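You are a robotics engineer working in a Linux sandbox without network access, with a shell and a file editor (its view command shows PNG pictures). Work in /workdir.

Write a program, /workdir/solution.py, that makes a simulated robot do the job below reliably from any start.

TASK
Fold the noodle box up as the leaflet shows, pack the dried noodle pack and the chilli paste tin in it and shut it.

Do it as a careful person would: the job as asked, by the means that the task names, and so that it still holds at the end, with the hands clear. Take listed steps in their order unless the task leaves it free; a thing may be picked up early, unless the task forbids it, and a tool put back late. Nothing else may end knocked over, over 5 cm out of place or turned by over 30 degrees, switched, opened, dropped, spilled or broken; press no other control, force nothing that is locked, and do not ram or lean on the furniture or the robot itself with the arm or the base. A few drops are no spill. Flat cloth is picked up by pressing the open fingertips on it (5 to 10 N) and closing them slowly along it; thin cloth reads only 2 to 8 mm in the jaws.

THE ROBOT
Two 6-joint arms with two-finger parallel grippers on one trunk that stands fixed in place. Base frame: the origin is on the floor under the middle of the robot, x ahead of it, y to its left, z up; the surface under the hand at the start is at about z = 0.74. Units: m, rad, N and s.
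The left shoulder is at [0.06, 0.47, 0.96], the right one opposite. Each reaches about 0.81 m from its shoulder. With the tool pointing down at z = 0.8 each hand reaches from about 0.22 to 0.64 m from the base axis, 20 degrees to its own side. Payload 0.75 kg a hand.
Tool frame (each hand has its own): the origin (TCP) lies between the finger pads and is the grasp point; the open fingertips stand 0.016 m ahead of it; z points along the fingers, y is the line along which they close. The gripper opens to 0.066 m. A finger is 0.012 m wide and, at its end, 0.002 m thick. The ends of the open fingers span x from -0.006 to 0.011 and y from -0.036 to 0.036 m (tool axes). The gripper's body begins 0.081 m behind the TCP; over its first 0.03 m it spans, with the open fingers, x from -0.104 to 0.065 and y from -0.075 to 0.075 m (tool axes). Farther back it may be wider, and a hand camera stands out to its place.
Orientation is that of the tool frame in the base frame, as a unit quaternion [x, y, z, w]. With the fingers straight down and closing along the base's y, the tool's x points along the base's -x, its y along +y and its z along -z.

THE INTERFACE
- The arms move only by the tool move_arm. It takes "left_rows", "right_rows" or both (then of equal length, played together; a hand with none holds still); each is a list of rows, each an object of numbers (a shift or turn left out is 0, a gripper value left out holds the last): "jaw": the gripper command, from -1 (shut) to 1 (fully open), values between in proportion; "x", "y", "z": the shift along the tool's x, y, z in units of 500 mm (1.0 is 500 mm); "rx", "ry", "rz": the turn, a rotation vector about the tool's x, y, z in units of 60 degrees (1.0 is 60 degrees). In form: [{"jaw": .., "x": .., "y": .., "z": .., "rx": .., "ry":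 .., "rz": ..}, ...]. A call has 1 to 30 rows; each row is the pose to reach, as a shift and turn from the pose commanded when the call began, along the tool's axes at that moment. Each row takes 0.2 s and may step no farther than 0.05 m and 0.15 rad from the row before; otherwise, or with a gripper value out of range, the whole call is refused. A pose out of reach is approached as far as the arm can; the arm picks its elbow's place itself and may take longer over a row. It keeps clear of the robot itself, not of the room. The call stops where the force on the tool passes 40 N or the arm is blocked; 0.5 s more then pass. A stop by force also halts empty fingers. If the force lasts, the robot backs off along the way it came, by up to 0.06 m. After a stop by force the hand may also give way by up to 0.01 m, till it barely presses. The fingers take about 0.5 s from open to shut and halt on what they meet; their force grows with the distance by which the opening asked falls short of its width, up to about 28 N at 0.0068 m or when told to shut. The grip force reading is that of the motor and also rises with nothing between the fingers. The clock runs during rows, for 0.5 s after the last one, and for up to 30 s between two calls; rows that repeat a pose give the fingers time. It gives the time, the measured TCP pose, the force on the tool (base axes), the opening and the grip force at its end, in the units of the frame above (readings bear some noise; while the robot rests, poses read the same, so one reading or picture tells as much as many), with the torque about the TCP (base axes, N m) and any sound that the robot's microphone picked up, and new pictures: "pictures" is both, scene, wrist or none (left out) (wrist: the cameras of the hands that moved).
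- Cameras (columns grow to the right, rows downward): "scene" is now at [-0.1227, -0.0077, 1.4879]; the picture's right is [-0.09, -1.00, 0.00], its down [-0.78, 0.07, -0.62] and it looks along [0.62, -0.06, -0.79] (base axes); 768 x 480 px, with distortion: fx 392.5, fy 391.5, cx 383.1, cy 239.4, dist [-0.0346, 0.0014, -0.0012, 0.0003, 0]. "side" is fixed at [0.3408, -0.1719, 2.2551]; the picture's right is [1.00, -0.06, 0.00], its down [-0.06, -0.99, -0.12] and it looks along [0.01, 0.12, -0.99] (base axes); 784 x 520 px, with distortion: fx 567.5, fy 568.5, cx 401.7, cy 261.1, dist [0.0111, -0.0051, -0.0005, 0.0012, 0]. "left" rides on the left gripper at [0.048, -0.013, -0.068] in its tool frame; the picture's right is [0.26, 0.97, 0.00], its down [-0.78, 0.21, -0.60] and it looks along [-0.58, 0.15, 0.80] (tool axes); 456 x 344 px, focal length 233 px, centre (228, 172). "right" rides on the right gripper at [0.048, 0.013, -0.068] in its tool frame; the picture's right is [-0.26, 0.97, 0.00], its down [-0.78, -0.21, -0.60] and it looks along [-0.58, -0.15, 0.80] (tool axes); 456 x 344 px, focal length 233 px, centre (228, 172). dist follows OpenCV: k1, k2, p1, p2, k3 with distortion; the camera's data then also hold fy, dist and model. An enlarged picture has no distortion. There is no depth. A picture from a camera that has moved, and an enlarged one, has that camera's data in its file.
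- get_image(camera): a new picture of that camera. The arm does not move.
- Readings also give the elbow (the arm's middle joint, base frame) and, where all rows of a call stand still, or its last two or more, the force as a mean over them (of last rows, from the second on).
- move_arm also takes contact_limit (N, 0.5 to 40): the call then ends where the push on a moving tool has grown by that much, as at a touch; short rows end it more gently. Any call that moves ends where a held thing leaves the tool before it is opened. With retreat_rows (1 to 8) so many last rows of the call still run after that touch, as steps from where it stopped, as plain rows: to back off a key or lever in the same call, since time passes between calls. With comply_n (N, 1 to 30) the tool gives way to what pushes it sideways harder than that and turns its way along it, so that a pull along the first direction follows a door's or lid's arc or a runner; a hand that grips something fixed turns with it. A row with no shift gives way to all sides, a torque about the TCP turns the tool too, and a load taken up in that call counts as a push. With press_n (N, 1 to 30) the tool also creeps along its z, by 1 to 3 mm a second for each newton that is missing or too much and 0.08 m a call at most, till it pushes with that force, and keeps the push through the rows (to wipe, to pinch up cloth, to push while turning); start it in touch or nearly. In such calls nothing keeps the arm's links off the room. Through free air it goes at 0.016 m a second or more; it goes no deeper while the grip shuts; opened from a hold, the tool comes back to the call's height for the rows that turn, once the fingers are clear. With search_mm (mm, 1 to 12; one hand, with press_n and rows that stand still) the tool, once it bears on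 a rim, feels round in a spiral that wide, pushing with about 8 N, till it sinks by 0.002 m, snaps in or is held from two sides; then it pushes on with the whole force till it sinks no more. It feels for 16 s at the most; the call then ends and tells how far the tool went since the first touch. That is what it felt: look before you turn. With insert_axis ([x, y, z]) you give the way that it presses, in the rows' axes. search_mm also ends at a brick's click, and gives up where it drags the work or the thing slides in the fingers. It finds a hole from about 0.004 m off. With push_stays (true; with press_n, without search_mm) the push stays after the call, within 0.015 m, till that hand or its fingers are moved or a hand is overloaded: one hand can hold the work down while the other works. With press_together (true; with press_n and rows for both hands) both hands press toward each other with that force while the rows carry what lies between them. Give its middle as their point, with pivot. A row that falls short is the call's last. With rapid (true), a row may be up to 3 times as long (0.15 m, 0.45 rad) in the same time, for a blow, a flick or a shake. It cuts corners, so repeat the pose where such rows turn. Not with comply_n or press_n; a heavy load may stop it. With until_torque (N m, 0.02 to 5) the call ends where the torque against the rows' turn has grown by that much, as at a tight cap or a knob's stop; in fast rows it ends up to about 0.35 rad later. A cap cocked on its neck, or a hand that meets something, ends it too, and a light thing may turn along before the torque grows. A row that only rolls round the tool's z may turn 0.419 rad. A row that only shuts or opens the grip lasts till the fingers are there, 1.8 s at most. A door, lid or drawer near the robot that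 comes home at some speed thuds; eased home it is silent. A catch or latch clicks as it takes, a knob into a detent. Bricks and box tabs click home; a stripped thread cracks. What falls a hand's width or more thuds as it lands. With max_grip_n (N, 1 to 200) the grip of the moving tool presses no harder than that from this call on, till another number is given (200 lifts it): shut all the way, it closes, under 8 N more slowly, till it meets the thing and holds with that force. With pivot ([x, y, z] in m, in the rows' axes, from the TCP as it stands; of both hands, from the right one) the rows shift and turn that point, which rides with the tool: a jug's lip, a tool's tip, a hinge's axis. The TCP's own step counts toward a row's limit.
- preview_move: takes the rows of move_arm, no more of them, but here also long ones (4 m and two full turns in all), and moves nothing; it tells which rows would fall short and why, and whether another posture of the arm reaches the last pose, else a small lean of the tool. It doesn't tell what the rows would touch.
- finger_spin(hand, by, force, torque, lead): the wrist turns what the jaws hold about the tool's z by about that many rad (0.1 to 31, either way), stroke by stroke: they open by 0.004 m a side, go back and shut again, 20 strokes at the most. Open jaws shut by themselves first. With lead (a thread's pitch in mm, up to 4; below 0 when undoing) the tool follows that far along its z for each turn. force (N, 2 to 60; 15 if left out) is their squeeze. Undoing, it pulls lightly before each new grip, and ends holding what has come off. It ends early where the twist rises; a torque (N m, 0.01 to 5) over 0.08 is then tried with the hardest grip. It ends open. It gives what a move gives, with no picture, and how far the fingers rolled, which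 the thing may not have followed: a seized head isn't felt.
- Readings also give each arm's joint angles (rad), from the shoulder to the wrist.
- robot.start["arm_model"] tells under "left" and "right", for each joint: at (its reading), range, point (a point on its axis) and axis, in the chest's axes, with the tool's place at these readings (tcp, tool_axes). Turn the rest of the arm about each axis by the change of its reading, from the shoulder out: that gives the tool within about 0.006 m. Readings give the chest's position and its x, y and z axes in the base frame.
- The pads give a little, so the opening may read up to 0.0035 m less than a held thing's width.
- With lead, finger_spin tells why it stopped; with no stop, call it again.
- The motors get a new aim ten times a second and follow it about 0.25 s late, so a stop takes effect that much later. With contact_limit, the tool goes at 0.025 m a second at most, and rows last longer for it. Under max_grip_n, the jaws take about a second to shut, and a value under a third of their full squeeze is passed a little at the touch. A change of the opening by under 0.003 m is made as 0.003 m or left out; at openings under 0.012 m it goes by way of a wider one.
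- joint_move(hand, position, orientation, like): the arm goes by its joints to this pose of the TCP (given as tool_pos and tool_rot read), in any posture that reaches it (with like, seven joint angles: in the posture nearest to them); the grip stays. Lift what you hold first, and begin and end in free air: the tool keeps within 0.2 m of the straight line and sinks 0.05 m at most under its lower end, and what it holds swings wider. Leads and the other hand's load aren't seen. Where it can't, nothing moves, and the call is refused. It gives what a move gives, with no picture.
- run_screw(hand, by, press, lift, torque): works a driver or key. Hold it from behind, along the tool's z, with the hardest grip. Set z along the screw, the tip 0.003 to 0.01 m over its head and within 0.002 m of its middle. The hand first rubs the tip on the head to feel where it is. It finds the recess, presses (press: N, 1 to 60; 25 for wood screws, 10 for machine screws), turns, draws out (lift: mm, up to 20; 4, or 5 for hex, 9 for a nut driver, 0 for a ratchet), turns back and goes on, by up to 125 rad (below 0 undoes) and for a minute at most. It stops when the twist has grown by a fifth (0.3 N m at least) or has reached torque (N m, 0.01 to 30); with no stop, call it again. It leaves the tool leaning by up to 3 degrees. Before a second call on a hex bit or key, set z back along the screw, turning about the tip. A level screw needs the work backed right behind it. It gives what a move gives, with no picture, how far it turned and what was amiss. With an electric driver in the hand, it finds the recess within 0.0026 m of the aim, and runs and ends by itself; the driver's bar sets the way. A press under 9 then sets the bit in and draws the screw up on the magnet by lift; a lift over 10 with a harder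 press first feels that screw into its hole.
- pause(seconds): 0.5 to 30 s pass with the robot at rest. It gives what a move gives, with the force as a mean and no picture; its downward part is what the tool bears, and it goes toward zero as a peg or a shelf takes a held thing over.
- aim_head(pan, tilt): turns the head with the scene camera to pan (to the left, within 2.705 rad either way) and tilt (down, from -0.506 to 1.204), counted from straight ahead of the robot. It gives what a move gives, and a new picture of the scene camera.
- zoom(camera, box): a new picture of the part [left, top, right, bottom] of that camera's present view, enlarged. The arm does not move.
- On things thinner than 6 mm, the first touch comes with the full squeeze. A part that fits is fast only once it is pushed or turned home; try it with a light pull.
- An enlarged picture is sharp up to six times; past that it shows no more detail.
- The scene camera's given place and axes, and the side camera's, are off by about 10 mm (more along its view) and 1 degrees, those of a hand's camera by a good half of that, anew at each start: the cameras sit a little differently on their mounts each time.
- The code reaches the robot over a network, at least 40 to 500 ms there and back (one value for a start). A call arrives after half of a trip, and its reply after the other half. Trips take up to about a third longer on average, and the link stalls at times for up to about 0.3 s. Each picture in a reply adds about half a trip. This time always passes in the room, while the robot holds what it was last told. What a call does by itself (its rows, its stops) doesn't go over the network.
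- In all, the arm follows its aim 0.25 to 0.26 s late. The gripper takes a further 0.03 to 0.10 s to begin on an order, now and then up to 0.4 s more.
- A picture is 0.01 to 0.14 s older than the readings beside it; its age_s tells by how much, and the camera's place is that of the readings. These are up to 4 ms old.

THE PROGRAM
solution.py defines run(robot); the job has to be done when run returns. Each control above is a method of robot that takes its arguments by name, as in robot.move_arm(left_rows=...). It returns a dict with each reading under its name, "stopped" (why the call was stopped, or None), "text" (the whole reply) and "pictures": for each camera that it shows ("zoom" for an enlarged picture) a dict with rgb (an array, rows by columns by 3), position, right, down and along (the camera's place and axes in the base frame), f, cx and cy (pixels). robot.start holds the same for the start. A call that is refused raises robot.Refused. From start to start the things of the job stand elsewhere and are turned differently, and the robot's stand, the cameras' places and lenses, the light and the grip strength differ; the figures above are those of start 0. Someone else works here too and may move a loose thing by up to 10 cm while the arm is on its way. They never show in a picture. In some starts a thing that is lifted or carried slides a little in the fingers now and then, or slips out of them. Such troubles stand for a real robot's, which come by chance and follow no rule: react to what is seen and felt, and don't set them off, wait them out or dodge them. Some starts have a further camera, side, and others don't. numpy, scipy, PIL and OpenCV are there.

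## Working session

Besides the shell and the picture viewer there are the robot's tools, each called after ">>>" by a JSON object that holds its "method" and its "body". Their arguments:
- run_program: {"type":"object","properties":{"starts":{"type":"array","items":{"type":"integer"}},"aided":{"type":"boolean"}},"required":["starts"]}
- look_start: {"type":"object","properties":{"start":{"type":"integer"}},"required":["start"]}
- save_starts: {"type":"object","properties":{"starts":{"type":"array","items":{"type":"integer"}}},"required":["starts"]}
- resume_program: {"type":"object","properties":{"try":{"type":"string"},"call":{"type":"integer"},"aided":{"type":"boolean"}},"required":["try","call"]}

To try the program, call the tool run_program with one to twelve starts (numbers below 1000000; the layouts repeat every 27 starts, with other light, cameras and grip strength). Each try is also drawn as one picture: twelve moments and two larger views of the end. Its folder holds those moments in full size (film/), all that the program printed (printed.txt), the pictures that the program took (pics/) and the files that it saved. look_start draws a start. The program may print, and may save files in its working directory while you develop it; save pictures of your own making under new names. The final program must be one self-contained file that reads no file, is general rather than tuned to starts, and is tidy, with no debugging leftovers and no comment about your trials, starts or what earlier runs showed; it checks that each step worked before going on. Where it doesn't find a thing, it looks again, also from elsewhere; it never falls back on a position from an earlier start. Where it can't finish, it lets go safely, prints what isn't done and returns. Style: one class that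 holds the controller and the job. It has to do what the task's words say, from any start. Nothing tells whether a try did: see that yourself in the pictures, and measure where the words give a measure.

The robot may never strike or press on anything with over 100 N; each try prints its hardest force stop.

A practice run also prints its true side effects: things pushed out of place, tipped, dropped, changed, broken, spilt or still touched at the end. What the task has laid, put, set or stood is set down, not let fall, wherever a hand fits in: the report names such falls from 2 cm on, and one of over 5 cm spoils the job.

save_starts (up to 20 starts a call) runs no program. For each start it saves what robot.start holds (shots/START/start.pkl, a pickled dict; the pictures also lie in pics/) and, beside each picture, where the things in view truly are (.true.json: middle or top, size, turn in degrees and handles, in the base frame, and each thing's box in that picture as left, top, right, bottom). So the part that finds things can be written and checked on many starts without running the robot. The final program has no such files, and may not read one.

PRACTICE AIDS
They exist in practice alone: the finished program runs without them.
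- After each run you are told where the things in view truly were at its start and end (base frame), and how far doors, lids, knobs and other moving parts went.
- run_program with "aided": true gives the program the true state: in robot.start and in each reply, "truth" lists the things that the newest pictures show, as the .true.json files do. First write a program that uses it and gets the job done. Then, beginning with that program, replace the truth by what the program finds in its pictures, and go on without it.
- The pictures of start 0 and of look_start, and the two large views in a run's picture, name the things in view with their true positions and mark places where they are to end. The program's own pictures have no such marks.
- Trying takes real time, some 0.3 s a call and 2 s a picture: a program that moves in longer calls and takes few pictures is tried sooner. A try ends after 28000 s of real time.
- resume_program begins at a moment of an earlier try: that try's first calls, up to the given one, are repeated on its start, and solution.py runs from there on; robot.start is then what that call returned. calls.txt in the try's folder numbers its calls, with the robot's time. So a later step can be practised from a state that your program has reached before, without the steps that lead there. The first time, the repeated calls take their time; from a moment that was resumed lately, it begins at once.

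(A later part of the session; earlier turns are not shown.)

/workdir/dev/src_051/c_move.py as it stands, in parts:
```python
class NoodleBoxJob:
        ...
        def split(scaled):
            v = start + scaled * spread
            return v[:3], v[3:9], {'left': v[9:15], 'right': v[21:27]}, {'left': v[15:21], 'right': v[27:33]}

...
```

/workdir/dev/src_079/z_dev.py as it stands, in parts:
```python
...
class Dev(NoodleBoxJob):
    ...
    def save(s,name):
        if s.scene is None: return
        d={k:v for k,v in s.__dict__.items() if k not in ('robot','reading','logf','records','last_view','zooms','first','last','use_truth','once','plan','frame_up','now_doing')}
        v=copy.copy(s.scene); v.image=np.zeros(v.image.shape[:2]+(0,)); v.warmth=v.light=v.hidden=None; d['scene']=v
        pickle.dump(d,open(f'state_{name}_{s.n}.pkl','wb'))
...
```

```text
truly, at the start (base frame, m): noodle box middle [0.447, 0.017, 0.741], turned -170.0 degrees; dried noodle pack middle [0.453, 0.313, 0.749], turned -78.0 degrees; noodle box inside top [0.448, 0.015, 0.742], turned -170.0 degrees; chilli paste tin middle [0.535, -0.357, 0.748], turned 83.0 degrees; noodle box right front ear middle [0.313, 0.082, 0.741], turned to -0.0 degrees (shut 90.0, open 0.0); noodle box wall top middle [0.426, 0.143, 0.741], turned to -0.0 degrees (shut 90.0, open 0.0); noodle box inner wall middle [0.42, 0.177, 0.741], turned to -0.0 degrees (shut 90.0, open 0.0); noodle box front wall middle [0.432, 0.108, 0.741], turned to -0.0 degrees (shut 90.0, open 0.0); noodle box right side middle [0.327, -0.003, 0.741], turned to 0.0 degrees (shut 90.0, open 0.0); noodle box lid middle [0.478, -0.164, 0.741], turned to 0.0 degrees (shut 90.0, open 0.0); noodle box right back ear middle [0.333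, -0.078, 0.741], turned to 0.0 degrees (shut 90.0, open 0.0); noodle box lid tongue middle [0.49, -0.234, 0.741], turned to 0.0 degrees (shut 90.0, open 0.0); noodle box back wall middle [0.463, -0.075, 0.741], turned to -0.0 degrees (shut 90.0, open 0.0); noodle box left front ear middle [0.552, 0.123, 0.741], turned to -0.0 degrees (shut 90.0, open 0.0); noodle box left side middle [0.568, 0.038, 0.741], turned to 0.0 degrees (shut 90.0, open 0.0); noodle box left back ear middle [0.587, -0.035, 0.741], turned to 0.0 degrees (shut 90.0, open 0.0)
truly, at the end (base frame, m): noodle box middle [0.412, 0.021, 0.741], turned 178.0 degrees; dried noodle pack middle [0.414, -0.013, 0.751], turned 178.0 degrees; noodle box inside top [0.412, 0.018, 0.742], turned 178.0 degrees; chilli paste tin middle [0.387, 0.047, 0.75], turned 126.0 degrees; noodle box wall top middle [0.414, 0.079, 0.803], turned to 91.0 degrees (shut 90.0, open 0.0); noodle box lid tongue middle [0.414, 0.079, 0.793], turned to 81.6 degrees (shut 90.0, open 0.0); noodle box right front ear middle [0.35, 0.081, 0.772], turned to 90.4 degrees (shut 90.0, open 0.0); noodle box front wall middle [0.414, 0.083, 0.772], turned to 89.2 degrees (shut 90.0, open 0.0); noodle box inner wall middle [0.413, 0.075, 0.772], turned to 90.2 degrees (shut 90.0, open 0.0); noodle box left front ear middle [0.478, 0.078, 0.772], turned to 90.0 degrees (shut 90.0, open 0.0)
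truly, parts that move: noodle box right front ear turns from 90 (shut) to 0 (open) degrees: -0 at the start, -8.6 to 149.6 on the way, 90.4 at the end; noodle box wall top turns from 90 (shut) to 0 (open) degrees: -0 at the start, -0 to 102 on the way, 91 at the end; noodle box inner wall turns from 90 (shut) to 0 (open) degrees: -0 at the start, -0.1 to 95.1 on the way, 90.2 at the end; noodle box front wall turns from 90 (shut) to 0 (open) degrees: -0 at the start, -0.1 to 90.5 on the way, 89.2 at the end; noodle box right side turns from 90 (shut) to 0 (open) degrees: 0 at the start, 0 to 145.2 on the way, 89.1 at the end; noodle box lid turns from 90 (shut) to 0 (open) degrees: 0 at the start, -0.1 to 89.9 on the way, 89.9 at the end; noodle box right back ear turns from 90 (shut) to 0 (open) degrees: 0 at the start, -0.8 to 141.2 on the way, 89.8 at the end; noodle box lid tongue turns from 90 (shut) to 0 (open) degrees: 0 at the start, 0 to 115.1 on the way, 81.6 at the end
The box is folded, packed and shut.

start 208: the program ran to its end; ended at 932 s after 349 calls; force stops 0; side effects: none; picture: runs/079_start208/film.png
truly, at the start (base frame, m): noodle box middle [0.406, 0.007, 0.741], turned 165.0 degrees; dried noodle pack middle [0.49, 0.358, 0.749], turned 123.0 degrees; noodle box inside top [0.405, 0.004, 0.742], turned 165.0 degrees; chilli paste tin middle [0.467, -0.406, 0.748], turned -108.0 degrees; noodle box lid middle [0.359, -0.171, 0.741], turned to 0.0 degrees (shut 90.0, open 0.0); noodle box right front ear middle [0.311, 0.122, 0.741], turned to -0.0 degrees (shut 90.0, open 0.0); noodle box right side middle [0.288, 0.039, 0.741], turned to 0.0 degrees (shut 90.0, open 0.0); noodle box lid tongue middle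 [0.34, -0.239, 0.741], turned to 0.0 degrees (shut 90.0, open 0.0); noodle box back wall middle [0.382, -0.083, 0.741], turned to -0.0 degrees (shut 90.0, open 0.0); noodle box right back ear middle [0.262, -0.032, 0.741], turned to 0.0 degrees (shut 90.0, open 0.0); noodle box front wall middle [0.43, 0.096, 0.741], turned to -0.0 degrees (shut 90.0, open 0.0); noodle box wall top middle [0.439, 0.13, 0.741], turned to -0.0 degrees (shut 90.0, open 0.0); noodle box inner wall middle [0.448, 0.163, 0.741], turned to -0.0 degrees (shut 90.0, open 0.0); noodle box left back ear middle [0.511, -0.099, 0.741], turned to 0.0 degrees (shut 90.0, open 0.0); noodle box left side middle [0.524, -0.025, 0.741], turned to 0.0 degrees (shut 90.0, open 0.0); noodle box left front ear middle [0.546, 0.059, 0.741], turned to -0.0 degrees (shut 90.0, open 0.0)
truly, at the end (base frame, m): noodle box middle [0.405, 0.018, 0.741], turned 178.0 degrees; dried noodle pack middle [0.406, -0.015, 0.751], turned -3.0 degrees; noodle box inside top [0.405, 0.015, 0.742], turned 178.0 degrees; chilli paste tin middle [0.382, 0.045, 0.75], turned 13.0 degrees; noodle box wall top middle [0.408, 0.075, 0.803], turned to 91.3 degrees (shut 90.0, open 0.0); noodle box lid tongue middle [0.408, 0.075, 0.793], turned to 81.6 degrees (shut 90.0, open 0.0); noodle box right front ear middle [0.344, 0.079, 0.772], turned to 90.3 degrees (shut 90.0, open 0.0); noodle box front wall middle [0.408, 0.079, 0.772], turned to 89.2 degrees (shut 90.0, open 0.0); noodle box inner wall middle [0.408, 0.072, 0.772], turned to 89.9 degrees (shut 90.0, open 0.0); noodle box left front ear middle [0.472, 0.074, 0.772], turned to 89.6 degrees (shut 90.0, open 0.0); noodle box right back ear middle [0.327, -0.038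, 0.779], turned to 89.9 degrees (shut 90.0, open 0.0)
truly, parts that move: noodle box lid turns from 90 (shut) to 0 (open) degrees: 0 at the start, -0.1 to 89.9 on the way, 89.9 at the end; noodle box right front ear turns from 90 (shut) to 0 (open) degrees: -0 at the start, -9.2 to 149.3 on the way, 90.3 at the end; noodle box right side turns from 90 (shut) to 0 (open) degrees: 0 at the start, 0 to 145.5 on the way, 89.2 at the end; noodle box lid tongue turns from 90 (shut) to 0 (open) degrees: 0 at the start, 0 to 115.8 on the way, 81.6 at the end; noodle box back wall turns from 90 (shut) to 0 (open) degrees: -0 at the start, -0.8 to 90.5 on the way, 90.3 at the end; noodle box right back ear turns from 90 (shut) to 0 (open) degrees: 0 at the start, 0 to 145.3 on the way, 89.9 at the end; noodle box front wall turns from 90 (shut) to 0 (open) degrees: -0 at the start, -0.1 to 90.4 on the way, 89.2 at the end; noodle box wall top turns from 90 (shut) to 0 (open) degrees: -0 at the start, -0 to 102.2 on the way, 91.3 at the end
The box is folded, packed and shut.

start 209: the program ran to its end; ended at 825 s after 366 calls; force stops 0; side effects: none; picture: runs/079_start209/film.png
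truly, at the start (base frame, m): noodle box middle [0.443, 0.11, 0.741], turned 158.0 degrees; dried noodle pack middle [0.518, 0.465, 0.749], turned 162.0 degrees; noodle box inside top [0.442, 0.108, 0.742], turned 158.0 degrees; chilli paste tin middle [0.445, -0.302, 0.748], turned -138.0 degrees; noodle box lid middle [0.374, -0.061, 0.741], turned to 0.0 degrees (shut 90.0, open 0.0); noodle box lid tongue middle [0.348, -0.126, 0.741], turned to 0.0 degrees (shut 90.0, open 0.0); noodle box back wall middle [0.408, 0.023, 0.741], turned to -0.0 degrees (shut 90.0, open 0.0); noodle box right back ear middle [0.295, 0.089, 0.741], turned to 0.0 degrees (shut 90.0, open 0.0); noodle box inner wall middle [0.504, 0.26, 0.741], turned to -0.0 degrees (shut 90.0, open 0.0); noodle box left back ear middle [0.535, -0.007, 0.741], turned to 0.0 degrees (shut 90.0, open 0.0); noodle box wall top middle [0.491, 0.228, 0.741], turned to -0.0 degrees (shut 90.0, open 0.0); noodle box right front ear middle [0.362, 0.236, 0.741], turned to -0.0 degrees (shut 90.0, open 0.0); noodle box front wall middle [0.478, 0.196, 0.741], turned to -0.0 degrees (shut 90.0, open 0.0); noodle box right side middle [0.33, 0.156, 0.741], turned to 0.0 degrees (shut 90.0, open 0.0); noodle box left side middle [0.556, 0.065, 0.741], turned to 0.0 degrees (shut 90.0, open 0.0); noodle box left front ear middle [0.588, 0.145, 0.741], turned to -0.0 degrees (shut 90.0, open 0.0)
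truly, at the end (base frame, m): noodle box middle [0.413, 0.025, 0.741], turned 180.0 degrees; dried noodle pack middle [0.414, -0.009, 0.751], turned 0.0 degrees; noodle box inside top [0.413, 0.022, 0.742], turned 180.0 degrees; chilli paste tin middle [0.39, 0.049, 0.75], turned 100.0 degrees; noodle box wall top middle [0.413, 0.082, 0.803], turned to 90.6 degrees (shut 90.0, open 0.0); noodle box lid tongue middle [0.413, 0.082, 0.793], turned to 81.7 degrees (shut 90.0, open 0.0); noodle box right front ear middle [0.349, 0.084, 0.772], turned to 89.9 degrees (shut 90.0, open 0.0); noodle box front wall middle [0.413, 0.086, 0.772], turned to 89.2 degrees (shut 90.0, open 0.0); noodle box inner wall middle [0.413, 0.079, 0.772], turned to 90.6 degrees (shut 90.0, open 0.0); noodle box left front ear middle [0.477, 0.083, 0.772], turned to 89.5 degrees (shut 90.0, open 0.0)
truly, parts that move: noodle box lid turns from 90 (shut) to 0 (open) degrees: 0 at the start, -0.1 to 89.8 on the way, 89.8 at the end; noodle box lid tongue turns from 90 (shut) to 0 (open) degrees: 0 at the start, 0 to 115.1 on the way, 81.7 at the end; noodle box back wall turns from 90 (shut) to 0 (open) degrees: -0 at the start, -1.1 to 90.4 on the way, 90.3 at the end; noodle box right back ear turns from 90 (shut) to 0 (open) degrees: 0 at the start, -0.5 to 143.9 on the way, 89.9 at the end; noodle box inner wall turns from 90 (shut) to 0 (open) degrees: -0 at the start, -0.1 to 94 on the way, 90.6 at the end; noodle box left back ear turns from 90 (shut) to 0 (open) degrees: 0 at the start, -0.7 to 150.5 on the way, 89.9 at the end; noodle box wall top turns from 90 (shut) to 0 (open) degrees: -0 at the start, -0 to 102 on the way, 90.6 at the end; noodle box right front ear turns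 from 90 (shut) to 0 (open) degrees: -0 at the start, -9.9 to 149 on the way, 89.9 at the end
While packing the noodles: a move was stopped: stopped in row 11 (left hand): the held thing left the tool; the commanded pose is now the measured one
The box is folded, packed and shut.

start 210: the program ran to its end; ended at 807 s after 344 calls; force stops 0; side effects: none; picture: runs/079_start210/film.png
truly, at the start (base frame, m): noodle box middle [0.478, 0.015, 0.741], turned 175.0 degrees; dried noodle pack middle [0.516, 0.361, 0.749], turned -13.0 degrees; noodle box inside top [0.477, 0.012, 0.742], turned 175.0 degrees; chilli paste tin middle [0.478, -0.355, 0.748], turned -119.0 degrees; noodle box right back ear middle [0.342, -0.047, 0.741], turned to 0.0 degrees (shut 90.0, open 0.0); noodle box right front ear middle [0.364, 0.112, 0.741], turned to -0.0 degrees (shut 90.0, open 0.0); noodle box inner wall middle [0.493, 0.176, 0.741], turned to -0.0 degrees (shut 90.0, open 0.0); noodle box wall top middle [0.489, 0.142, 0.741], turned to -0.0 degrees (shut 90.0, open 0.0); noodle box lid middle [0.46, -0.168, 0.741], turned to 0.0 degrees (shut 90.0, open 0.0); noodle box back wall middle [0.469, -0.078, 0.741], turned to -0.0 degrees (shut 90.0, open 0.0); noodle box front wall middle [0.486, 0.107, 0.741], turned to -0.0 degrees (shut 90.0, open 0.0); noodle box right side middle [0.356, 0.027, 0.741], turned to 0.0 degrees (shut 90.0, open 0.0); noodle box lid tongue middle [0.454, -0.239, 0.741], turned to 0.0 degrees (shut 90.0, open 0.0); noodle box left front ear middle [0.607, 0.09, 0.741], turned to -0.0 degrees (shut 90.0, open 0.0); noodle box left back ear middle [0.599, -0.071, 0.741], turned to 0.0 degrees (shut 90.0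, open 0.0); noodle box left side middle [0.599, 0.004, 0.741], turned to 0.0 degrees (shut 90.0, open 0.0)
truly, at the end (base frame, m): noodle box middle [0.417, 0.022, 0.741], turned 179.0 degrees; dried noodle pack middle [0.416, -0.008, 0.751], turned 178.0 degrees; noodle box inside top [0.417, 0.019, 0.742], turned 179.0 degrees; chilli paste tin middle [0.394, 0.048, 0.75], turned -168.0 degrees; noodle box wall top middle [0.418, 0.08, 0.803], turned to 91.1 degrees (shut 90.0, open 0.0); noodle box lid tongue middle [0.418, 0.08, 0.793], turned to 81.6 degrees (shut 90.0, open 0.0); noodle box right front ear middle [0.354, 0.082, 0.772], turned to 90.6 degrees (shut 90.0, open 0.0); noodle box front wall middle [0.418, 0.083, 0.772], turned to 89.2 degrees (shut 90.0, open 0.0); noodle box inner wall middle [0.418, 0.076, 0.772], turned to 90.1 degrees (shut 90.0, open 0.0); noodle box left front ear middle [0.482, 0.079, 0.772], turned to 90.6 degrees (shut 90.0, open 0.0); noodle box right back ear middle [0.341, -0.036, 0.779], turned to 89.9 degrees (shut 90.0, open 0.0)
truly, parts that move: noodle box right back ear turns from 90 (shut) to 0 (open) degrees: 0 at the start, -0.5 to 142.8 on the way, 89.9 at the end; noodle box right front ear turns from 90 (shut) to 0 (open) degrees: -0 at the start, -7.7 to 149.3 on the way, 90.6 at the end; noodle box inner wall turns from 90 (shut) to 0 (open) degrees: -0 at the start, -0 to 95.4 on the way, 90.1 at the end; noodle box wall top turns from 90 (shut) to 0 (open) degrees: -0 at the start, -0 to 102 on the way, 91.1 at the end; noodle box lid turns from 90 (shut) to 0 (open) degrees: 0 at the start, -0.1 to 89.9 on the way, 89.9 at the end; noodle box back wall turns from 90 (shut) to 0 (open) degrees: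 -0 at the start, -0.6 to 90.5 on the way, 90.3 at the end; noodle box front wall turns from 90 (shut) to 0 (open) degrees: -0 at the start, -0.3 to 90.4 on the way, 89.2 at the end; noodle box right side turns from 90 (shut) to 0 (open) degrees: 0 at the start, 0 to 144.8 on the way, 89.1 at the end
While clearing the work place: the chilli paste tin is not where it was seen
The box is folded, packed and shut.

start 211: the program ran to its end; ended at 913 s after 366 calls; force stops 0; side effects: none; picture: runs/079_start211/film.png
truly, at the start (base frame, m): noodle box middle [0.35, 0.145, 0.741], turned -28.0 degrees; dried noodle pack middle [0.299, 0.369, 0.749], turned -98.0 degrees; noodle box inside top [0.352, 0.148, 0.742], turned -28.0 degrees; chilli paste tin middle [0.358, -0.347, 0.748], turned -77.0 degrees; noodle box inner wall middle [0.274, 0.003, 0.741], turned to -0.0 degrees (shut 90.0, open 0.0); noodle box wall top middle [0.29, 0.033, 0.741], turned to -0.0 degrees (shut 90.0, open 0.0); noodle box front wall middle [0.307, 0.064, 0.741], turned to -0.0 degrees (shut 90.0, open 0.0); noodle box right front ear middle [0.417, 0.012, 0.741], turned to -0.0 degrees (shut 90.0, open 0.0); noodle box lid middle [0.437, 0.308, 0.741], turned to 0.0 degrees (shut 90.0, open 0.0); noodle box lid tongue middle [0.47, 0.37, 0.741], turned to 0.0 degrees (shut 90.0, open 0.0); noodle box left front ear middle [0.202, 0.127, 0.741], turned to -0.0 degrees (shut 90.0, open 0.0); noodle box back wall middle [0.394, 0.228, 0.741], turned to -0.0 degrees (shut 90.0, open 0.0); noodle box right side middle [0.458, 0.088, 0.741], turned to 0.0 degrees (shut 90.0, open 0.0); noodle box left side middle [0.243, 0.203, 0.741], turned to 0.0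 degrees (shut 90.0, open 0.0); noodle box right back ear middle [0.499, 0.151, 0.741], turned to 0.0 degrees (shut 90.0, open 0.0); noodle box left back ear middle [0.272, 0.272, 0.741], turned to 0.0 degrees (shut 90.0, open 0.0)
truly, at the end (base frame, m): noodle box middle [0.416, -0.023, 0.741], turned 2.0 degrees; dried noodle pack middle [0.417, 0.004, 0.751], turned 1.0 degrees; chilli paste tin middle [0.39, -0.049, 0.75], turned -16.0 degrees; noodle box wall top middle [0.418, -0.081, 0.803], turned to 90.8 degrees (shut 90.0, open 0.0); noodle box lid tongue middle [0.418, -0.081, 0.793], turned to 81.7 degrees (shut 90.0, open 0.0); noodle box left front ear middle [0.354, -0.084, 0.772], turned to 90.2 degrees (shut 90.0, open 0.0); noodle box front wall middle [0.418, -0.085, 0.772], turned to 89.2 degrees (shut 90.0, open 0.0); noodle box inner wall middle [0.418, -0.077, 0.772], turned to 90.3 degrees (shut 90.0, open 0.0)
truly, parts that move: noodle box inner wall turns from 90 (shut) to 0 (open) degrees: -0 at the start, -0 to 94.9 on the way, 90.3 at the end; noodle box wall top turns from 90 (shut) to 0 (open) degrees: -0 at the start, -0.8 to 102.2 on the way, 90.8 at the end; noodle box front wall turns from 90 (shut) to 0 (open) degrees: -0 at the start, -0.1 to 90.4 on the way, 89.2 at the end; noodle box right front ear turns from 90 (shut) to 0 (open) degrees: -0 at the start, -12.8 to 149.3 on the way, 89.5 at the end; noodle box lid turns from 90 (shut) to 0 (open) degrees: 0 at the start, -0.1 to 89.8 on the way, 89.8 at the end; noodle box lid tongue turns from 90 (shut) to 0 (open) degrees: 0 at the start, 0 to 115.3 on the way, 81.7 at the end; noodle box left front ear turns from 90 (shut) to 0 (open) degrees: -0 at the start,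 -9.4 to 148.8 on the way, 90.2 at the end; noodle box back wall turns from 90 (shut) to 0 (open) degrees: -0 at the start, -0.7 to 90.5 on the way, 90.4 at the end
The box is folded, packed and shut.

start 212: the program ran to its end; ended at 974 s after 384 calls; force stops 0; side effects: none; picture: runs/079_start212/film.png
truly, at the start (base frame, m): noodle box middle [0.397, 0.004, 0.741], turned 155.0 degrees; dried noodle pack middle [0.367, 0.331, 0.749], turned 38.0 degrees; noodle box inside top [0.395, 0.002, 0.742], turned 155.0 degrees; chilli paste tin middle [0.418, -0.346, 0.748], turned 53.0 degrees; noodle box back wall middle [0.357, -0.08, 0.741], turned to -0.0 degrees (shut 90.0, open 0.0); noodle box lid middle [0.318, -0.162, 0.741], turned to 0.0 degrees (shut 90.0, open 0.0); noodle box lid tongue middle [0.288, -0.226, 0.741], turned to 0.0 degrees (shut 90.0, open 0.0); noodle box right back ear middle [0.248, -0.009, 0.741], turned to 0.0 degrees (shut 90.0, open 0.0); noodle box left back ear middle [0.481, -0.119, 0.741], turned to 0.0 degrees (shut 90.0, open 0.0); noodle box right side middle [0.286, 0.056, 0.741], turned to 0.0 degrees (shut 90.0, open 0.0); noodle box left side middle [0.507, -0.048, 0.741], turned to 0.0 degrees (shut 90.0, open 0.0); noodle box right front ear middle [0.323, 0.134, 0.741], turned to -0.0 degrees (shut 90.0, open 0.0); noodle box front wall middle [0.436, 0.088, 0.741], turned to -0.0 degrees (shut 90.0, open 0.0); noodle box wall top middle [0.451, 0.119, 0.741], turned to -0.0 degrees (shut 90.0, open 0.0); noodle box inner wall middle [0.466, 0.151, 0.741], turned to -0.0 degrees (shut 90.0, open 0.0); noodle box left front ear middle [0.543, 0.03, 0.741], turned to -0.0 degrees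 (shut 90.0, open 0.0)
truly, at the end (base frame, m): noodle box middle [0.41, 0.02, 0.741], turned 178.0 degrees; dried noodle pack middle [0.409, -0.012, 0.751], turned 178.0 degrees; noodle box inside top [0.41, 0.017, 0.742], turned 178.0 degrees; chilli paste tin middle [0.387, 0.045, 0.75], turned -53.0 degrees; noodle box wall top middle [0.412, 0.078, 0.803], turned to 90.4 degrees (shut 90.0, open 0.0); noodle box lid tongue middle [0.412, 0.078, 0.793], turned to 81.7 degrees (shut 90.0, open 0.0); noodle box right front ear middle [0.348, 0.081, 0.772], turned to 91.5 degrees (shut 90.0, open 0.0); noodle box front wall middle [0.412, 0.082, 0.772], turned to 89.1 degrees (shut 90.0, open 0.0); noodle box inner wall middle [0.412, 0.074, 0.772], turned to 90.8 degrees (shut 90.0, open 0.0); noodle box left front ear middle [0.476, 0.076, 0.772], turned to 91.5 degrees (shut 90.0, open 0.0); noodle box right back ear middle [0.332, -0.036, 0.779], turned to 90.0 degrees (shut 90.0, open 0.0)
truly, parts that move: noodle box back wall turns from 90 (shut) to 0 (open) degrees: -0 at the start, -0.6 to 90.5 on the way, 90.4 at the end; noodle box lid turns from 90 (shut) to 0 (open) degrees: 0 at the start, -0.1 to 89.8 on the way, 89.8 at the end; noodle box lid tongue turns from 90 (shut) to 0 (open) degrees: 0 at the start, 0 to 115.4 on the way, 81.7 at the end; noodle box right back ear turns from 90 (shut) to 0 (open) degrees: 0 at the start, -0.8 to 141.5 on the way, 90 at the end; noodle box left back ear turns from 90 (shut) to 0 (open) degrees: 0 at the start, -2.4 to 147 on the way, 90 at the end; noodle box right side turns from 90 (shut) to 0 (open) degrees: 0 at the start, 0 to 146.6 on the way, 89.1 at the end; noodle box left side turns from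 90 (shut) to 0 (open) degrees: 0 at the start, 0 to 146.9 on the way, 89.1 at the end; noodle box right front ear turns from 90 (shut) to 0 (open) degrees: -0 at the start, -11.3 to 149.4 on the way, 91.5 at the end
While clearing the work place: a move was stopped: stopped in row 5 (left hand): the held thing left the tool; the commanded pose is now the measured one
The box is folded, packed and shut.

start 213: the program ran to its end; ended at 868 s after 371 calls; force stops 0; side effects: none; picture: runs/079_start213/film.png
truly, at the start (base frame, m): noodle box middle [0.428, -0.071, 0.741], turned 169.0 degrees; dried noodle pack middle [0.372, 0.369, 0.749], turned -28.0 degrees; noodle box inside top [0.427, -0.074, 0.742], turned 169.0 degrees; chilli paste tin middle [0.507, -0.313, 0.748], turned 72.0 degrees; noodle box lid middle [0.393, -0.252, 0.741], turned to 0.0 degrees (shut 90.0, open 0.0); noodle box back wall middle [0.41, -0.163, 0.741], turned to -0.0 degrees (shut 90.0, open 0.0); noodle box lid tongue middle [0.379, -0.321, 0.741], turned to 0.0 degrees (shut 90.0, open 0.0); noodle box left back ear middle [0.54, -0.17, 0.741], turned to 0.0 degrees (shut 90.0, open 0.0); noodle box left side middle [0.548, -0.095, 0.741], turned to 0.0 degrees (shut 90.0, open 0.0); noodle box right back ear middle [0.287, -0.12, 0.741], turned to 0.0 degrees (shut 90.0, open 0.0); noodle box right front ear middle [0.325, 0.037, 0.741], turned to -0.0 degrees (shut 90.0, open 0.0); noodle box right side middle [0.308, -0.048, 0.741], turned to 0.0 degrees (shut 90.0, open 0.0); noodle box left front ear middle [0.564, -0.01, 0.741], turned to -0.0 degrees (shut 90.0, open 0.0); noodle box front wall middle [0.446, 0.019, 0.741], turned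 to -0.0 degrees (shut 90.0, open 0.0); noodle box wall top middle [0.452, 0.054, 0.741], turned to -0.0 degrees (shut 90.0, open 0.0); noodle box inner wall middle [0.459, 0.087, 0.741], turned to -0.0 degrees (shut 90.0, open 0.0)
truly, at the end (base frame, m): noodle box middle [0.406, 0.02, 0.741], turned 178.0 degrees; dried noodle pack middle [0.406, -0.012, 0.751], turned 178.0 degrees; noodle box inside top [0.406, 0.018, 0.742], turned 178.0 degrees; chilli paste tin middle [0.383, 0.046, 0.75], turned -34.0 degrees; noodle box wall top middle [0.408, 0.078, 0.803], turned to 91.3 degrees (shut 90.0, open 0.0); noodle box lid tongue middle [0.408, 0.078, 0.793], turned to 81.6 degrees (shut 90.0, open 0.0); noodle box right front ear middle [0.344, 0.08, 0.772], turned to 91.8 degrees (shut 90.0, open 0.0); noodle box front wall middle [0.408, 0.082, 0.772], turned to 89.2 degrees (shut 90.0, open 0.0); noodle box inner wall middle [0.408, 0.075, 0.772], turned to 89.9 degrees (shut 90.0, open 0.0); noodle box left front ear middle [0.472, 0.077, 0.772], turned to 89.9 degrees (shut 90.0, open 0.0); noodle box right back ear middle [0.329, -0.036, 0.779], turned to 89.9 degrees (shut 90.0, open 0.0)
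truly, parts that move: noodle box lid turns from 90 (shut) to 0 (open) degrees: 0 at the start, -0.2 to 89.9 on the way, 89.9 at the end; noodle box back wall turns from 90 (shut) to 0 (open) degrees: -0 at the start, -0.6 to 90.5 on the way, 90.3 at the end; noodle box lid tongue turns from 90 (shut) to 0 (open) degrees: 0 at the start, 0 to 115.1 on the way, 81.6 at the end; noodle box left back ear turns from 90 (shut) to 0 (open) degrees: 0 at the start, -1.5 to 148.2 on the way, 89.9 at the end; noodle box left side turns from 90 (shut) to 0 (open) degrees: 0 at the start, 0 to 147.6 on the way, 89.2 at the end; noodle box right back ear turns from 90 (shut) to 0 (open) degrees: 0 at the start, -5.7 to 142.9 on the way, 89.9 at the end; noodle box right front ear turns from 90 (shut) to 0 (open) degrees: -0 at the start, -10.1 to 149 on the way, 91.8 at the end; noodle box right side turns from 90 (shut) to 0 (open) degrees: 0 at the start, 0 to 146 on the way, 89.2 at the end
The box is folded, packed and shut.

start 214: the program ran to its end; ended at 926 s after 361 calls; force stops 0; side effects: none; picture: runs/079_start214/film.png
truly, at the start (base frame, m): noodle box middle [0.381, 0.05, 0.741], turned -159.0 degrees; dried noodle pack middle [0.229, 0.396, 0.749], turned -84.0 degrees; noodle box inside top [0.382, 0.048, 0.742], turned -159.0 degrees; chilli paste tin middle [0.366, -0.386, 0.748], turned -46.0 degrees; noodle box wall top middle [0.335, 0.169, 0.741], turned to -0.0 degrees (shut 90.0, open 0.0); noodle box inner wall middle [0.322, 0.201, 0.741], turned to -0.0 degrees (shut 90.0, open 0.0); noodle box front wall middle [0.347, 0.136, 0.741], turned to -0.0 degrees (shut 90.0, open 0.0); noodle box left front ear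 middle [0.463, 0.175, 0.741], turned to -0.0 degrees (shut 90.0, open 0.0); noodle box right back ear middle [0.288, -0.066, 0.741], turned to 0.0 degrees (shut 90.0, open 0.0); noodle box right side middle [0.267, 0.006, 0.741], turned to 0.0 degrees (shut 90.0, open 0.0); noodle box left side middle [0.495, 0.095, 0.741], turned to 0.0 degrees (shut 90.0, open 0.0); noodle box right front ear middle [0.236, 0.087, 0.741], turned to -0.0 degrees (shut 90.0, open 0.0); noodle box back wall middle [0.415, -0.037, 0.741], turned to -0.0 degrees (shut 90.0, open 0.0); noodle box lid middle [0.448, -0.121, 0.741], turned to 0.0 degrees (shut 90.0, open 0.0); noodle box left back ear middle [0.528, 0.027, 0.741], turned to 0.0 degrees (shut 90.0, open 0.0); noodle box lid tongue middle [0.473, -0.187, 0.741], turned to 0.0 degrees (shut 90.0, open 0.0)
truly, at the end (base frame, m): noodle box middle [0.408, 0.023, 0.741], turned 179.0 degrees; dried noodle pack middle [0.41, -0.009, 0.751], turned 179.0 degrees; noodle box inside top [0.408, 0.02, 0.742], turned 179.0 degrees; chilli paste tin middle [0.383, 0.05, 0.75], turned -153.0 degrees; noodle box wall top middle [0.409, 0.081, 0.803], turned to 91.8 degrees (shut 90.0, open 0.0); noodle box lid tongue middle [0.409, 0.081, 0.793], turned to 81.5 degrees (shut 90.0, open 0.0); noodle box right front ear middle [0.345, 0.083, 0.772], turned to 90.8 degrees (shut 90.0, open 0.0); noodle box front wall middle [0.409, 0.085, 0.772], turned to 89.2 degrees (shut 90.0, open 0.0); noodle box inner wall middle [0.409, 0.077, 0.772], turned to 89.4 degrees (shut 90.0, open 0.0); noodle box left front ear middle [0.473, 0.08, 0.772], turned to 90.9 degrees (shut 90.0, open 0.0)
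truly, parts that move: noodle box wall top turns from 90 (shut) to 0 (open) degrees: -0 at the start, -0 to 101 on the way, 91.8 at the end; noodle box inner wall turns from 90 (shut) to 0 (open) degrees: -0 at the start, -0.1 to 95.8 on the way, 89.4 at the end; noodle box front wall turns from 90 (shut) to 0 (open) degrees: -0 at the start, -0.1 to 90.4 on the way, 89.2 at the end; noodle box left front ear turns from 90 (shut) to 0 (open) degrees: -0 at the start, -13.7 to 150.3 on the way, 90.9 at the end; noodle box right back ear turns from 90 (shut) to 0 (open) degrees: 0 at the start, -0.5 to 144.3 on the way, 89.8 at the end; noodle box right side turns from 90 (shut) to 0 (open) degrees: 0 at the start, 0 to 146.8 on the way, 89.2 at the end; noodle box left side turns from 90 (shut) to 0 (open) degrees: 0 at the start, 0 to 147.7 on the way, 89.2 at the end; noodle box right front ear turns from 90 (shut) to 0 (open) degrees: -0 at the start, -11.8 to 148.7 on the way, 90.8 at the end
The box is folded, packed and shut.

start 215: the program ran to its end; ended at 852 s after 363 calls; force stops 1, the hardest at 40 N; side effects: none; picture: runs/079_start215/film.png
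truly, at the start (base frame, m): noodle box middle [0.449, 0.093, 0.741], turned -3.0 degrees; dried noodle pack middle [0.44, 0.448, 0.749], turned 81.0 degrees; noodle box inside top [0.449, 0.096, 0.742], turned -3.0 degrees; chilli paste tin middle [0.441, -0.31, 0.748], turned -152.0 degrees; noodle box inner wall middle [0.44, -0.068, 0.741], turned to -0.0 degrees (shut 90.0, open 0.0); noodle box left front ear middle [0.323, 0.015, 0.741], turned to -0.0 degrees (shut 90.0, open 0.0); noodle box wall top middle [0.442, -0.034, 0.741], turned to -0.0 degrees (shut 90.0, open 0.0); noodle box lid middle [0.46, 0.277, 0.741], turned to 0.0 degrees (shut 90.0, open 0.0); noodle box front wall middle [0.444, 0.001, 0.741], turned to -0.0 degrees (shut 90.0, open 0.0); noodle box lid tongue middle [0.464, 0.348, 0.741], turned to 0.0 degrees (shut 90.0, open 0.0); noodle box left back ear middle [0.325, 0.176, 0.741], turned to 0.0 degrees (shut 90.0, open 0.0); noodle box back wall middle [0.455, 0.187, 0.741], turned to -0.0 degrees (shut 90.0, open 0.0); noodle box left side middle [0.327, 0.101, 0.741], turned to 0.0 degrees (shut 90.0, open 0.0); noodle box right front ear middle [0.566, 0.0, 0.741], turned to -0.0 degrees (shut 90.0, open 0.0); noodle box right back ear middle [0.582, 0.161, 0.741], turned to 0.0 degrees (shut 90.0, open 0.0); noodle box right side middle [0.571, 0.086, 0.741], turned to 0.0 degrees (shut 90.0, open 0.0)
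truly, at the end (base frame, m): noodle box middle [0.415, -0.028, 0.741], turned 0.0 degrees; dried noodle pack middle [0.411, 0.003, 0.751], turned -1.0 degrees; noodle box inside top [0.415, -0.026, 0.742], turned 0.0 degrees; chilli paste tin middle [0.39, -0.055, 0.75], turned -92.0 degrees; noodle box wall top middle [0.415, -0.086, 0.803], turned to 90.0 degrees (shut 90.0, open 0.0); noodle box lid tongue middle [0.415, -0.086, 0.793], turned to 81.7 degrees (shut 90.0, open 0.0); noodle box left front ear middle [0.351, -0.087, 0.772], turned to 89.6 degrees (shut 90.0, open 0.0); noodle box front wall middle [0.415, -0.09, 0.772], turned to 89.2 degrees (shut 90.0, open 0.0); noodle box inner wall middle [0.415, -0.083, 0.772], turned to 91.2 degrees (shut 90.0, open 0.0); noodle box right front ear middle [0.479, -0.087, 0.772], turned to 89.6 degrees (shut 90.0, open 0.0)
truly, parts that move: noodle box inner wall turns from 90 (shut) to 0 (open) degrees: -0 at the start, -0 to 99 on the way, 91.2 at the end; noodle box left front ear turns from 90 (shut) to 0 (open) degrees: -0 at the start, -8.1 to 148.9 on the way, 89.6 at the end; noodle box wall top turns from 90 (shut) to 0 (open) degrees: -0 at the start, -1 to 101.8 on the way, 90 at the end; noodle box lid turns from 90 (shut) to 0 (open) degrees: 0 at the start, -0.1 to 89.8 on the way, 89.8 at the end; noodle box front wall turns from 90 (shut) to 0 (open) degrees: -0 at the start, -0.1 to 90.4 on the way, 89.2 at the end; noodle box lid tongue turns from 90 (shut) to 0 (open) degrees: 0 at the start, 0 to 115 on the way, 81.7 at the end; noodle box left back ear turns from 90 (shut) to 0 (open) degrees: 0 at the start, -0.3 to 144.2 on the way, 89.9 at the end; noodle box back wall turns from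 90 (shut) to 0 (open) degrees: -0 at the start, -1.4 to 90.5 on the way, 90.4 at the end
While standing the near side up: a move was stopped: stopped in row 3 (right hand): the force on the tool passed its limit at 40 N (the readings are from after the stop); the commanded pose is now the measured one
The box is folded, packed and shut.
```

```bash
cd /workdir && awk '{printf "%s:%s:%s ", $1,int($2),substr($4,1,1)}' runs/079_start206/calls.txt | cut -c700-3300; python3 - <<'E'
import glob
from PIL import Image, ImageDraw
F=sorted(glob.glob('/workdir/runs/079_start206/pics/*_zoom.png'))
print(len(F),[f.split('/')[-1][:3] for f in F])
F=F[4:28]
m=Image.new('RGB',(320*4,200*6))
for i,f in enumerate(F):
    im=Image.open(f).resize((320,200)); ImageDraw.Draw(im).text((2,2),f.split('/')[-1][:3],fill='yellow'); m.paste(im,(i%4*320,i//4*200))
m.save('/workdir/tmp/m.png')
E
```

```text
117:g 90:119:m 91:121:m 92:125:m 93:125:g 94:130:m 95:132:m 96:134:m 97:134:g 98:135:g 99:135:z 100:139:m 101:139:z 102:141:m 103:141:z 104:146:m 105:147:m 106:148:m 107:150:m 108:151:m 109:153:m 110:156:m 111:156:z 112:161:m 113:161:z 114:163:m 115:164:m 116:165:z 117:168:m 118:170:m 119:172:m 120:176:m 121:180:m 122:182:m 123:184:m 124:188:m 125:192:m 126:196:m 127:200:m 128:203:m 129:203:z 130:207:m 131:209:m 132:211:m 133:215:m 134:219:m 135:222:m 136:224:m 137:227:m 138:231:m 139:235:m 140:239:m 141:243:m 142:243:z 143:246:m 144:249:m 145:249:z 146:251:m 147:251:z 148:253:m 149:254:m 150:256:m 151:258:m 152:261:m 153:261:z 154:265:m 155:265:z 156:267:m 157:269:m 158:269:z 159:273:m 160:279:m 161:281:m 162:282:m 163:293:p 164:296:m 165:300:m 166:300:z 167:301:g 168:301:z 169:307:m 170:313:m 171:315:m 172:316:m 173:327:p 174:330:m 175:335:m 176:335:z 177:341:m 178:344:m 179:346:m 180:347:m 181:349:m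 182:360:p 183:363:m 184:367:m 185:368:z 186:370:m 187:374:m 188:377:m 189:377:z 190:379:m 191:379:z 192:385:m 193:386:m 194:389:m 195:392:m 196:392:z 197:392:g 198:393:z 199:396:m 200:396:z 201:398:m 202:398:z 203:403:m 204:405:m 205:406:m 206:407:m 207:409:m 208:413:m 209:413:z 210:413:g 211:414:z 212:417:m 213:417:z 214:419:m 215:419:z 216:424:m 217:426:m 218:428:m 219:431:m 220:431:z 221:432:g 222:432:z 223:433:m 224:434:z 225:438:m 226:438:z 227:440:m 228:440:z 229:445:m 230:446:m 231:447:m 232:450:m 233:453:m 234:453:z 235:454:g 236:454:z 237:457:m 238:458:z 239:460:m 240:460:z 241:465:m 242:466:m 243:467:m 244:470:m 245:473:m 246:473:z 247:473:g 248:474:z 249:477:m 250:477:z 251:480:m 252:480:z 253:485:m 254:486:m 255:487:m 256:488:m 257:491:m 258:494:m 259:494:z 260:494:g 261:495:z 262:496:m 263:496:z 264:501:m 265:501:z 266:503:m 267:503:z 268:509:m 269:510:m 270:511:m 271:512:m 272:513:m 273:516:m 274:519:m 275:519:z 276:520:g 277:520:z 278:524:m 279:524:z 280:526:m 281:526:z 282:531:m 283:532:m 284:534:m 285:535:m 286:536:m 287:538:m 288:542:m 289:542:z 290:542:g 291:542:z 292:546:m 293:546:z 294:548:m 295:548:z 296:553:m 297:556:m 298:559:m 299:559:z 300:560:g 301:560:z 302:561:m 303:562:z 304:566:m 305:566:z 306:568:m 307:569:z 308:574:m 309:575:m 310:576:m 311:578:m 312:582:m 313:582:z 314:582:g 315:583:z 316:586:m 317:586:z 318:589:m 319:589:z 320:593:m 321:595:m 322:597:m 323:600:m 324:600:z 325:601:g 326:601:z 327:605:m 328:605:z 329:607:m 330:607:z 331:612:m 332:614:m 333:617:m 334:618:z 335:618:g 336:618:z 337:620:m 338:620:z 
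72 ['004', '096', '098', '117', '119', '121', '131', '133', '136', '153', '169', '172', '174', '181', '183', '187', '197', '199', '208', '219', '223', '225', '231', '233', '235', '237', '244', '247', '249', '251', '256', '258', '260', '262', '264', '270', '272', '274', '276', '282', '284', '286', '288', '295', '297', '299', '301', '303', '311', '313', '315', '317', '325', '327', '329', '331', '335', '337', '339', '341', '343', '349', '351', '353', '355', '360', '362', '364', '366', '370', '372', '374']
```

View /workdir/tmp/m.png

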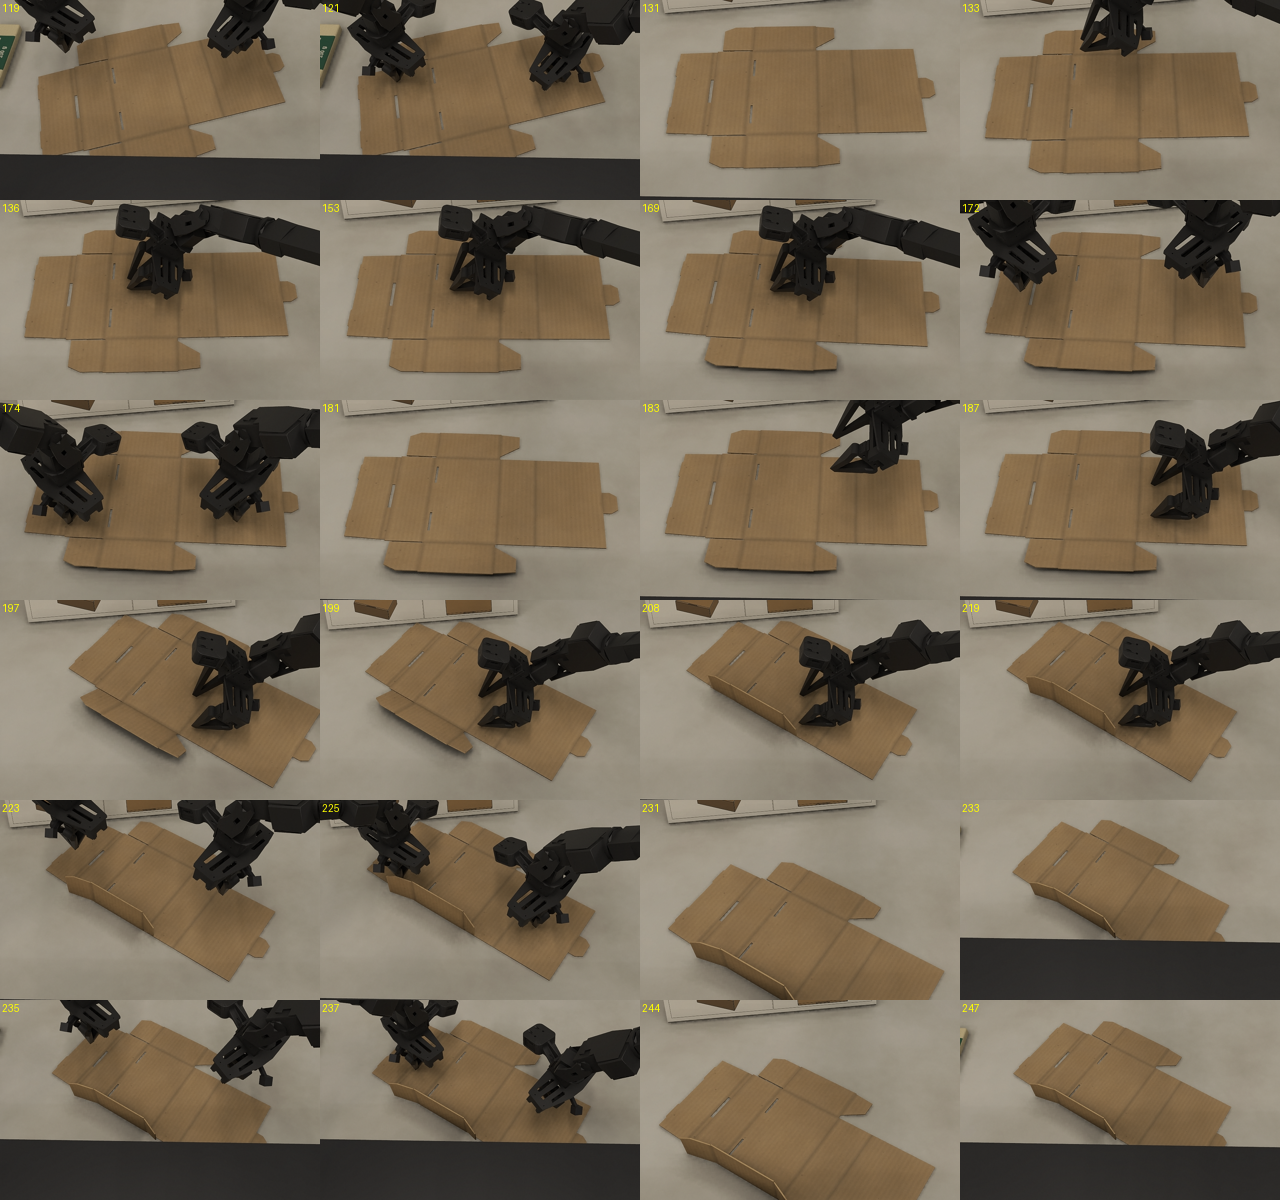

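```bash
cd /workdir && ls && ls runs | tail -20 && wc -l src/*.py && cat tools/mk.sh
```

```text
__pycache__
dev
pics
runs
shots
solution.py
src
start0
tmp
tools
075_start203
076_start203
077_start203
078_start149
078_start203
078_start3
078_start86
078_start95
079_start204
079_start205
079_start206
079_start207
079_start208
079_start209
079_start210
079_start211
079_start212
079_start213
079_start214
079_start215
  257 src/a_model.py
  187 src/b_view.py
  368 src/c_move.py
   87 src/d_track.py
  725 src/e_job.py
  105 src/z_dev.py
 1729 total
#!/bin/bash
# mk.sh final | mk.sh 'dict(options)' [state.pkl] [extra.py]
cd /workdir; cat src/a_model.py src/b_view.py src/c_move.py src/d_track.py src/e_job.py > tmp/job.py; cp tmp/job.py solution.py
if [ "$1" != final ]; then
  cat src/z_dev.py >> solution.py; echo "OPTIONS=$1" >> solution.py
  if [ -n "$2" ]; then echo "BLOB='$(base64 -w0 $2)'" >> solution.py; else echo "BLOB=None" >> solution.py; fi
  if [ -n "$3" ]; then cat $3 >> solution.py; fi
fi
python3 -m py_compile solution.py
```

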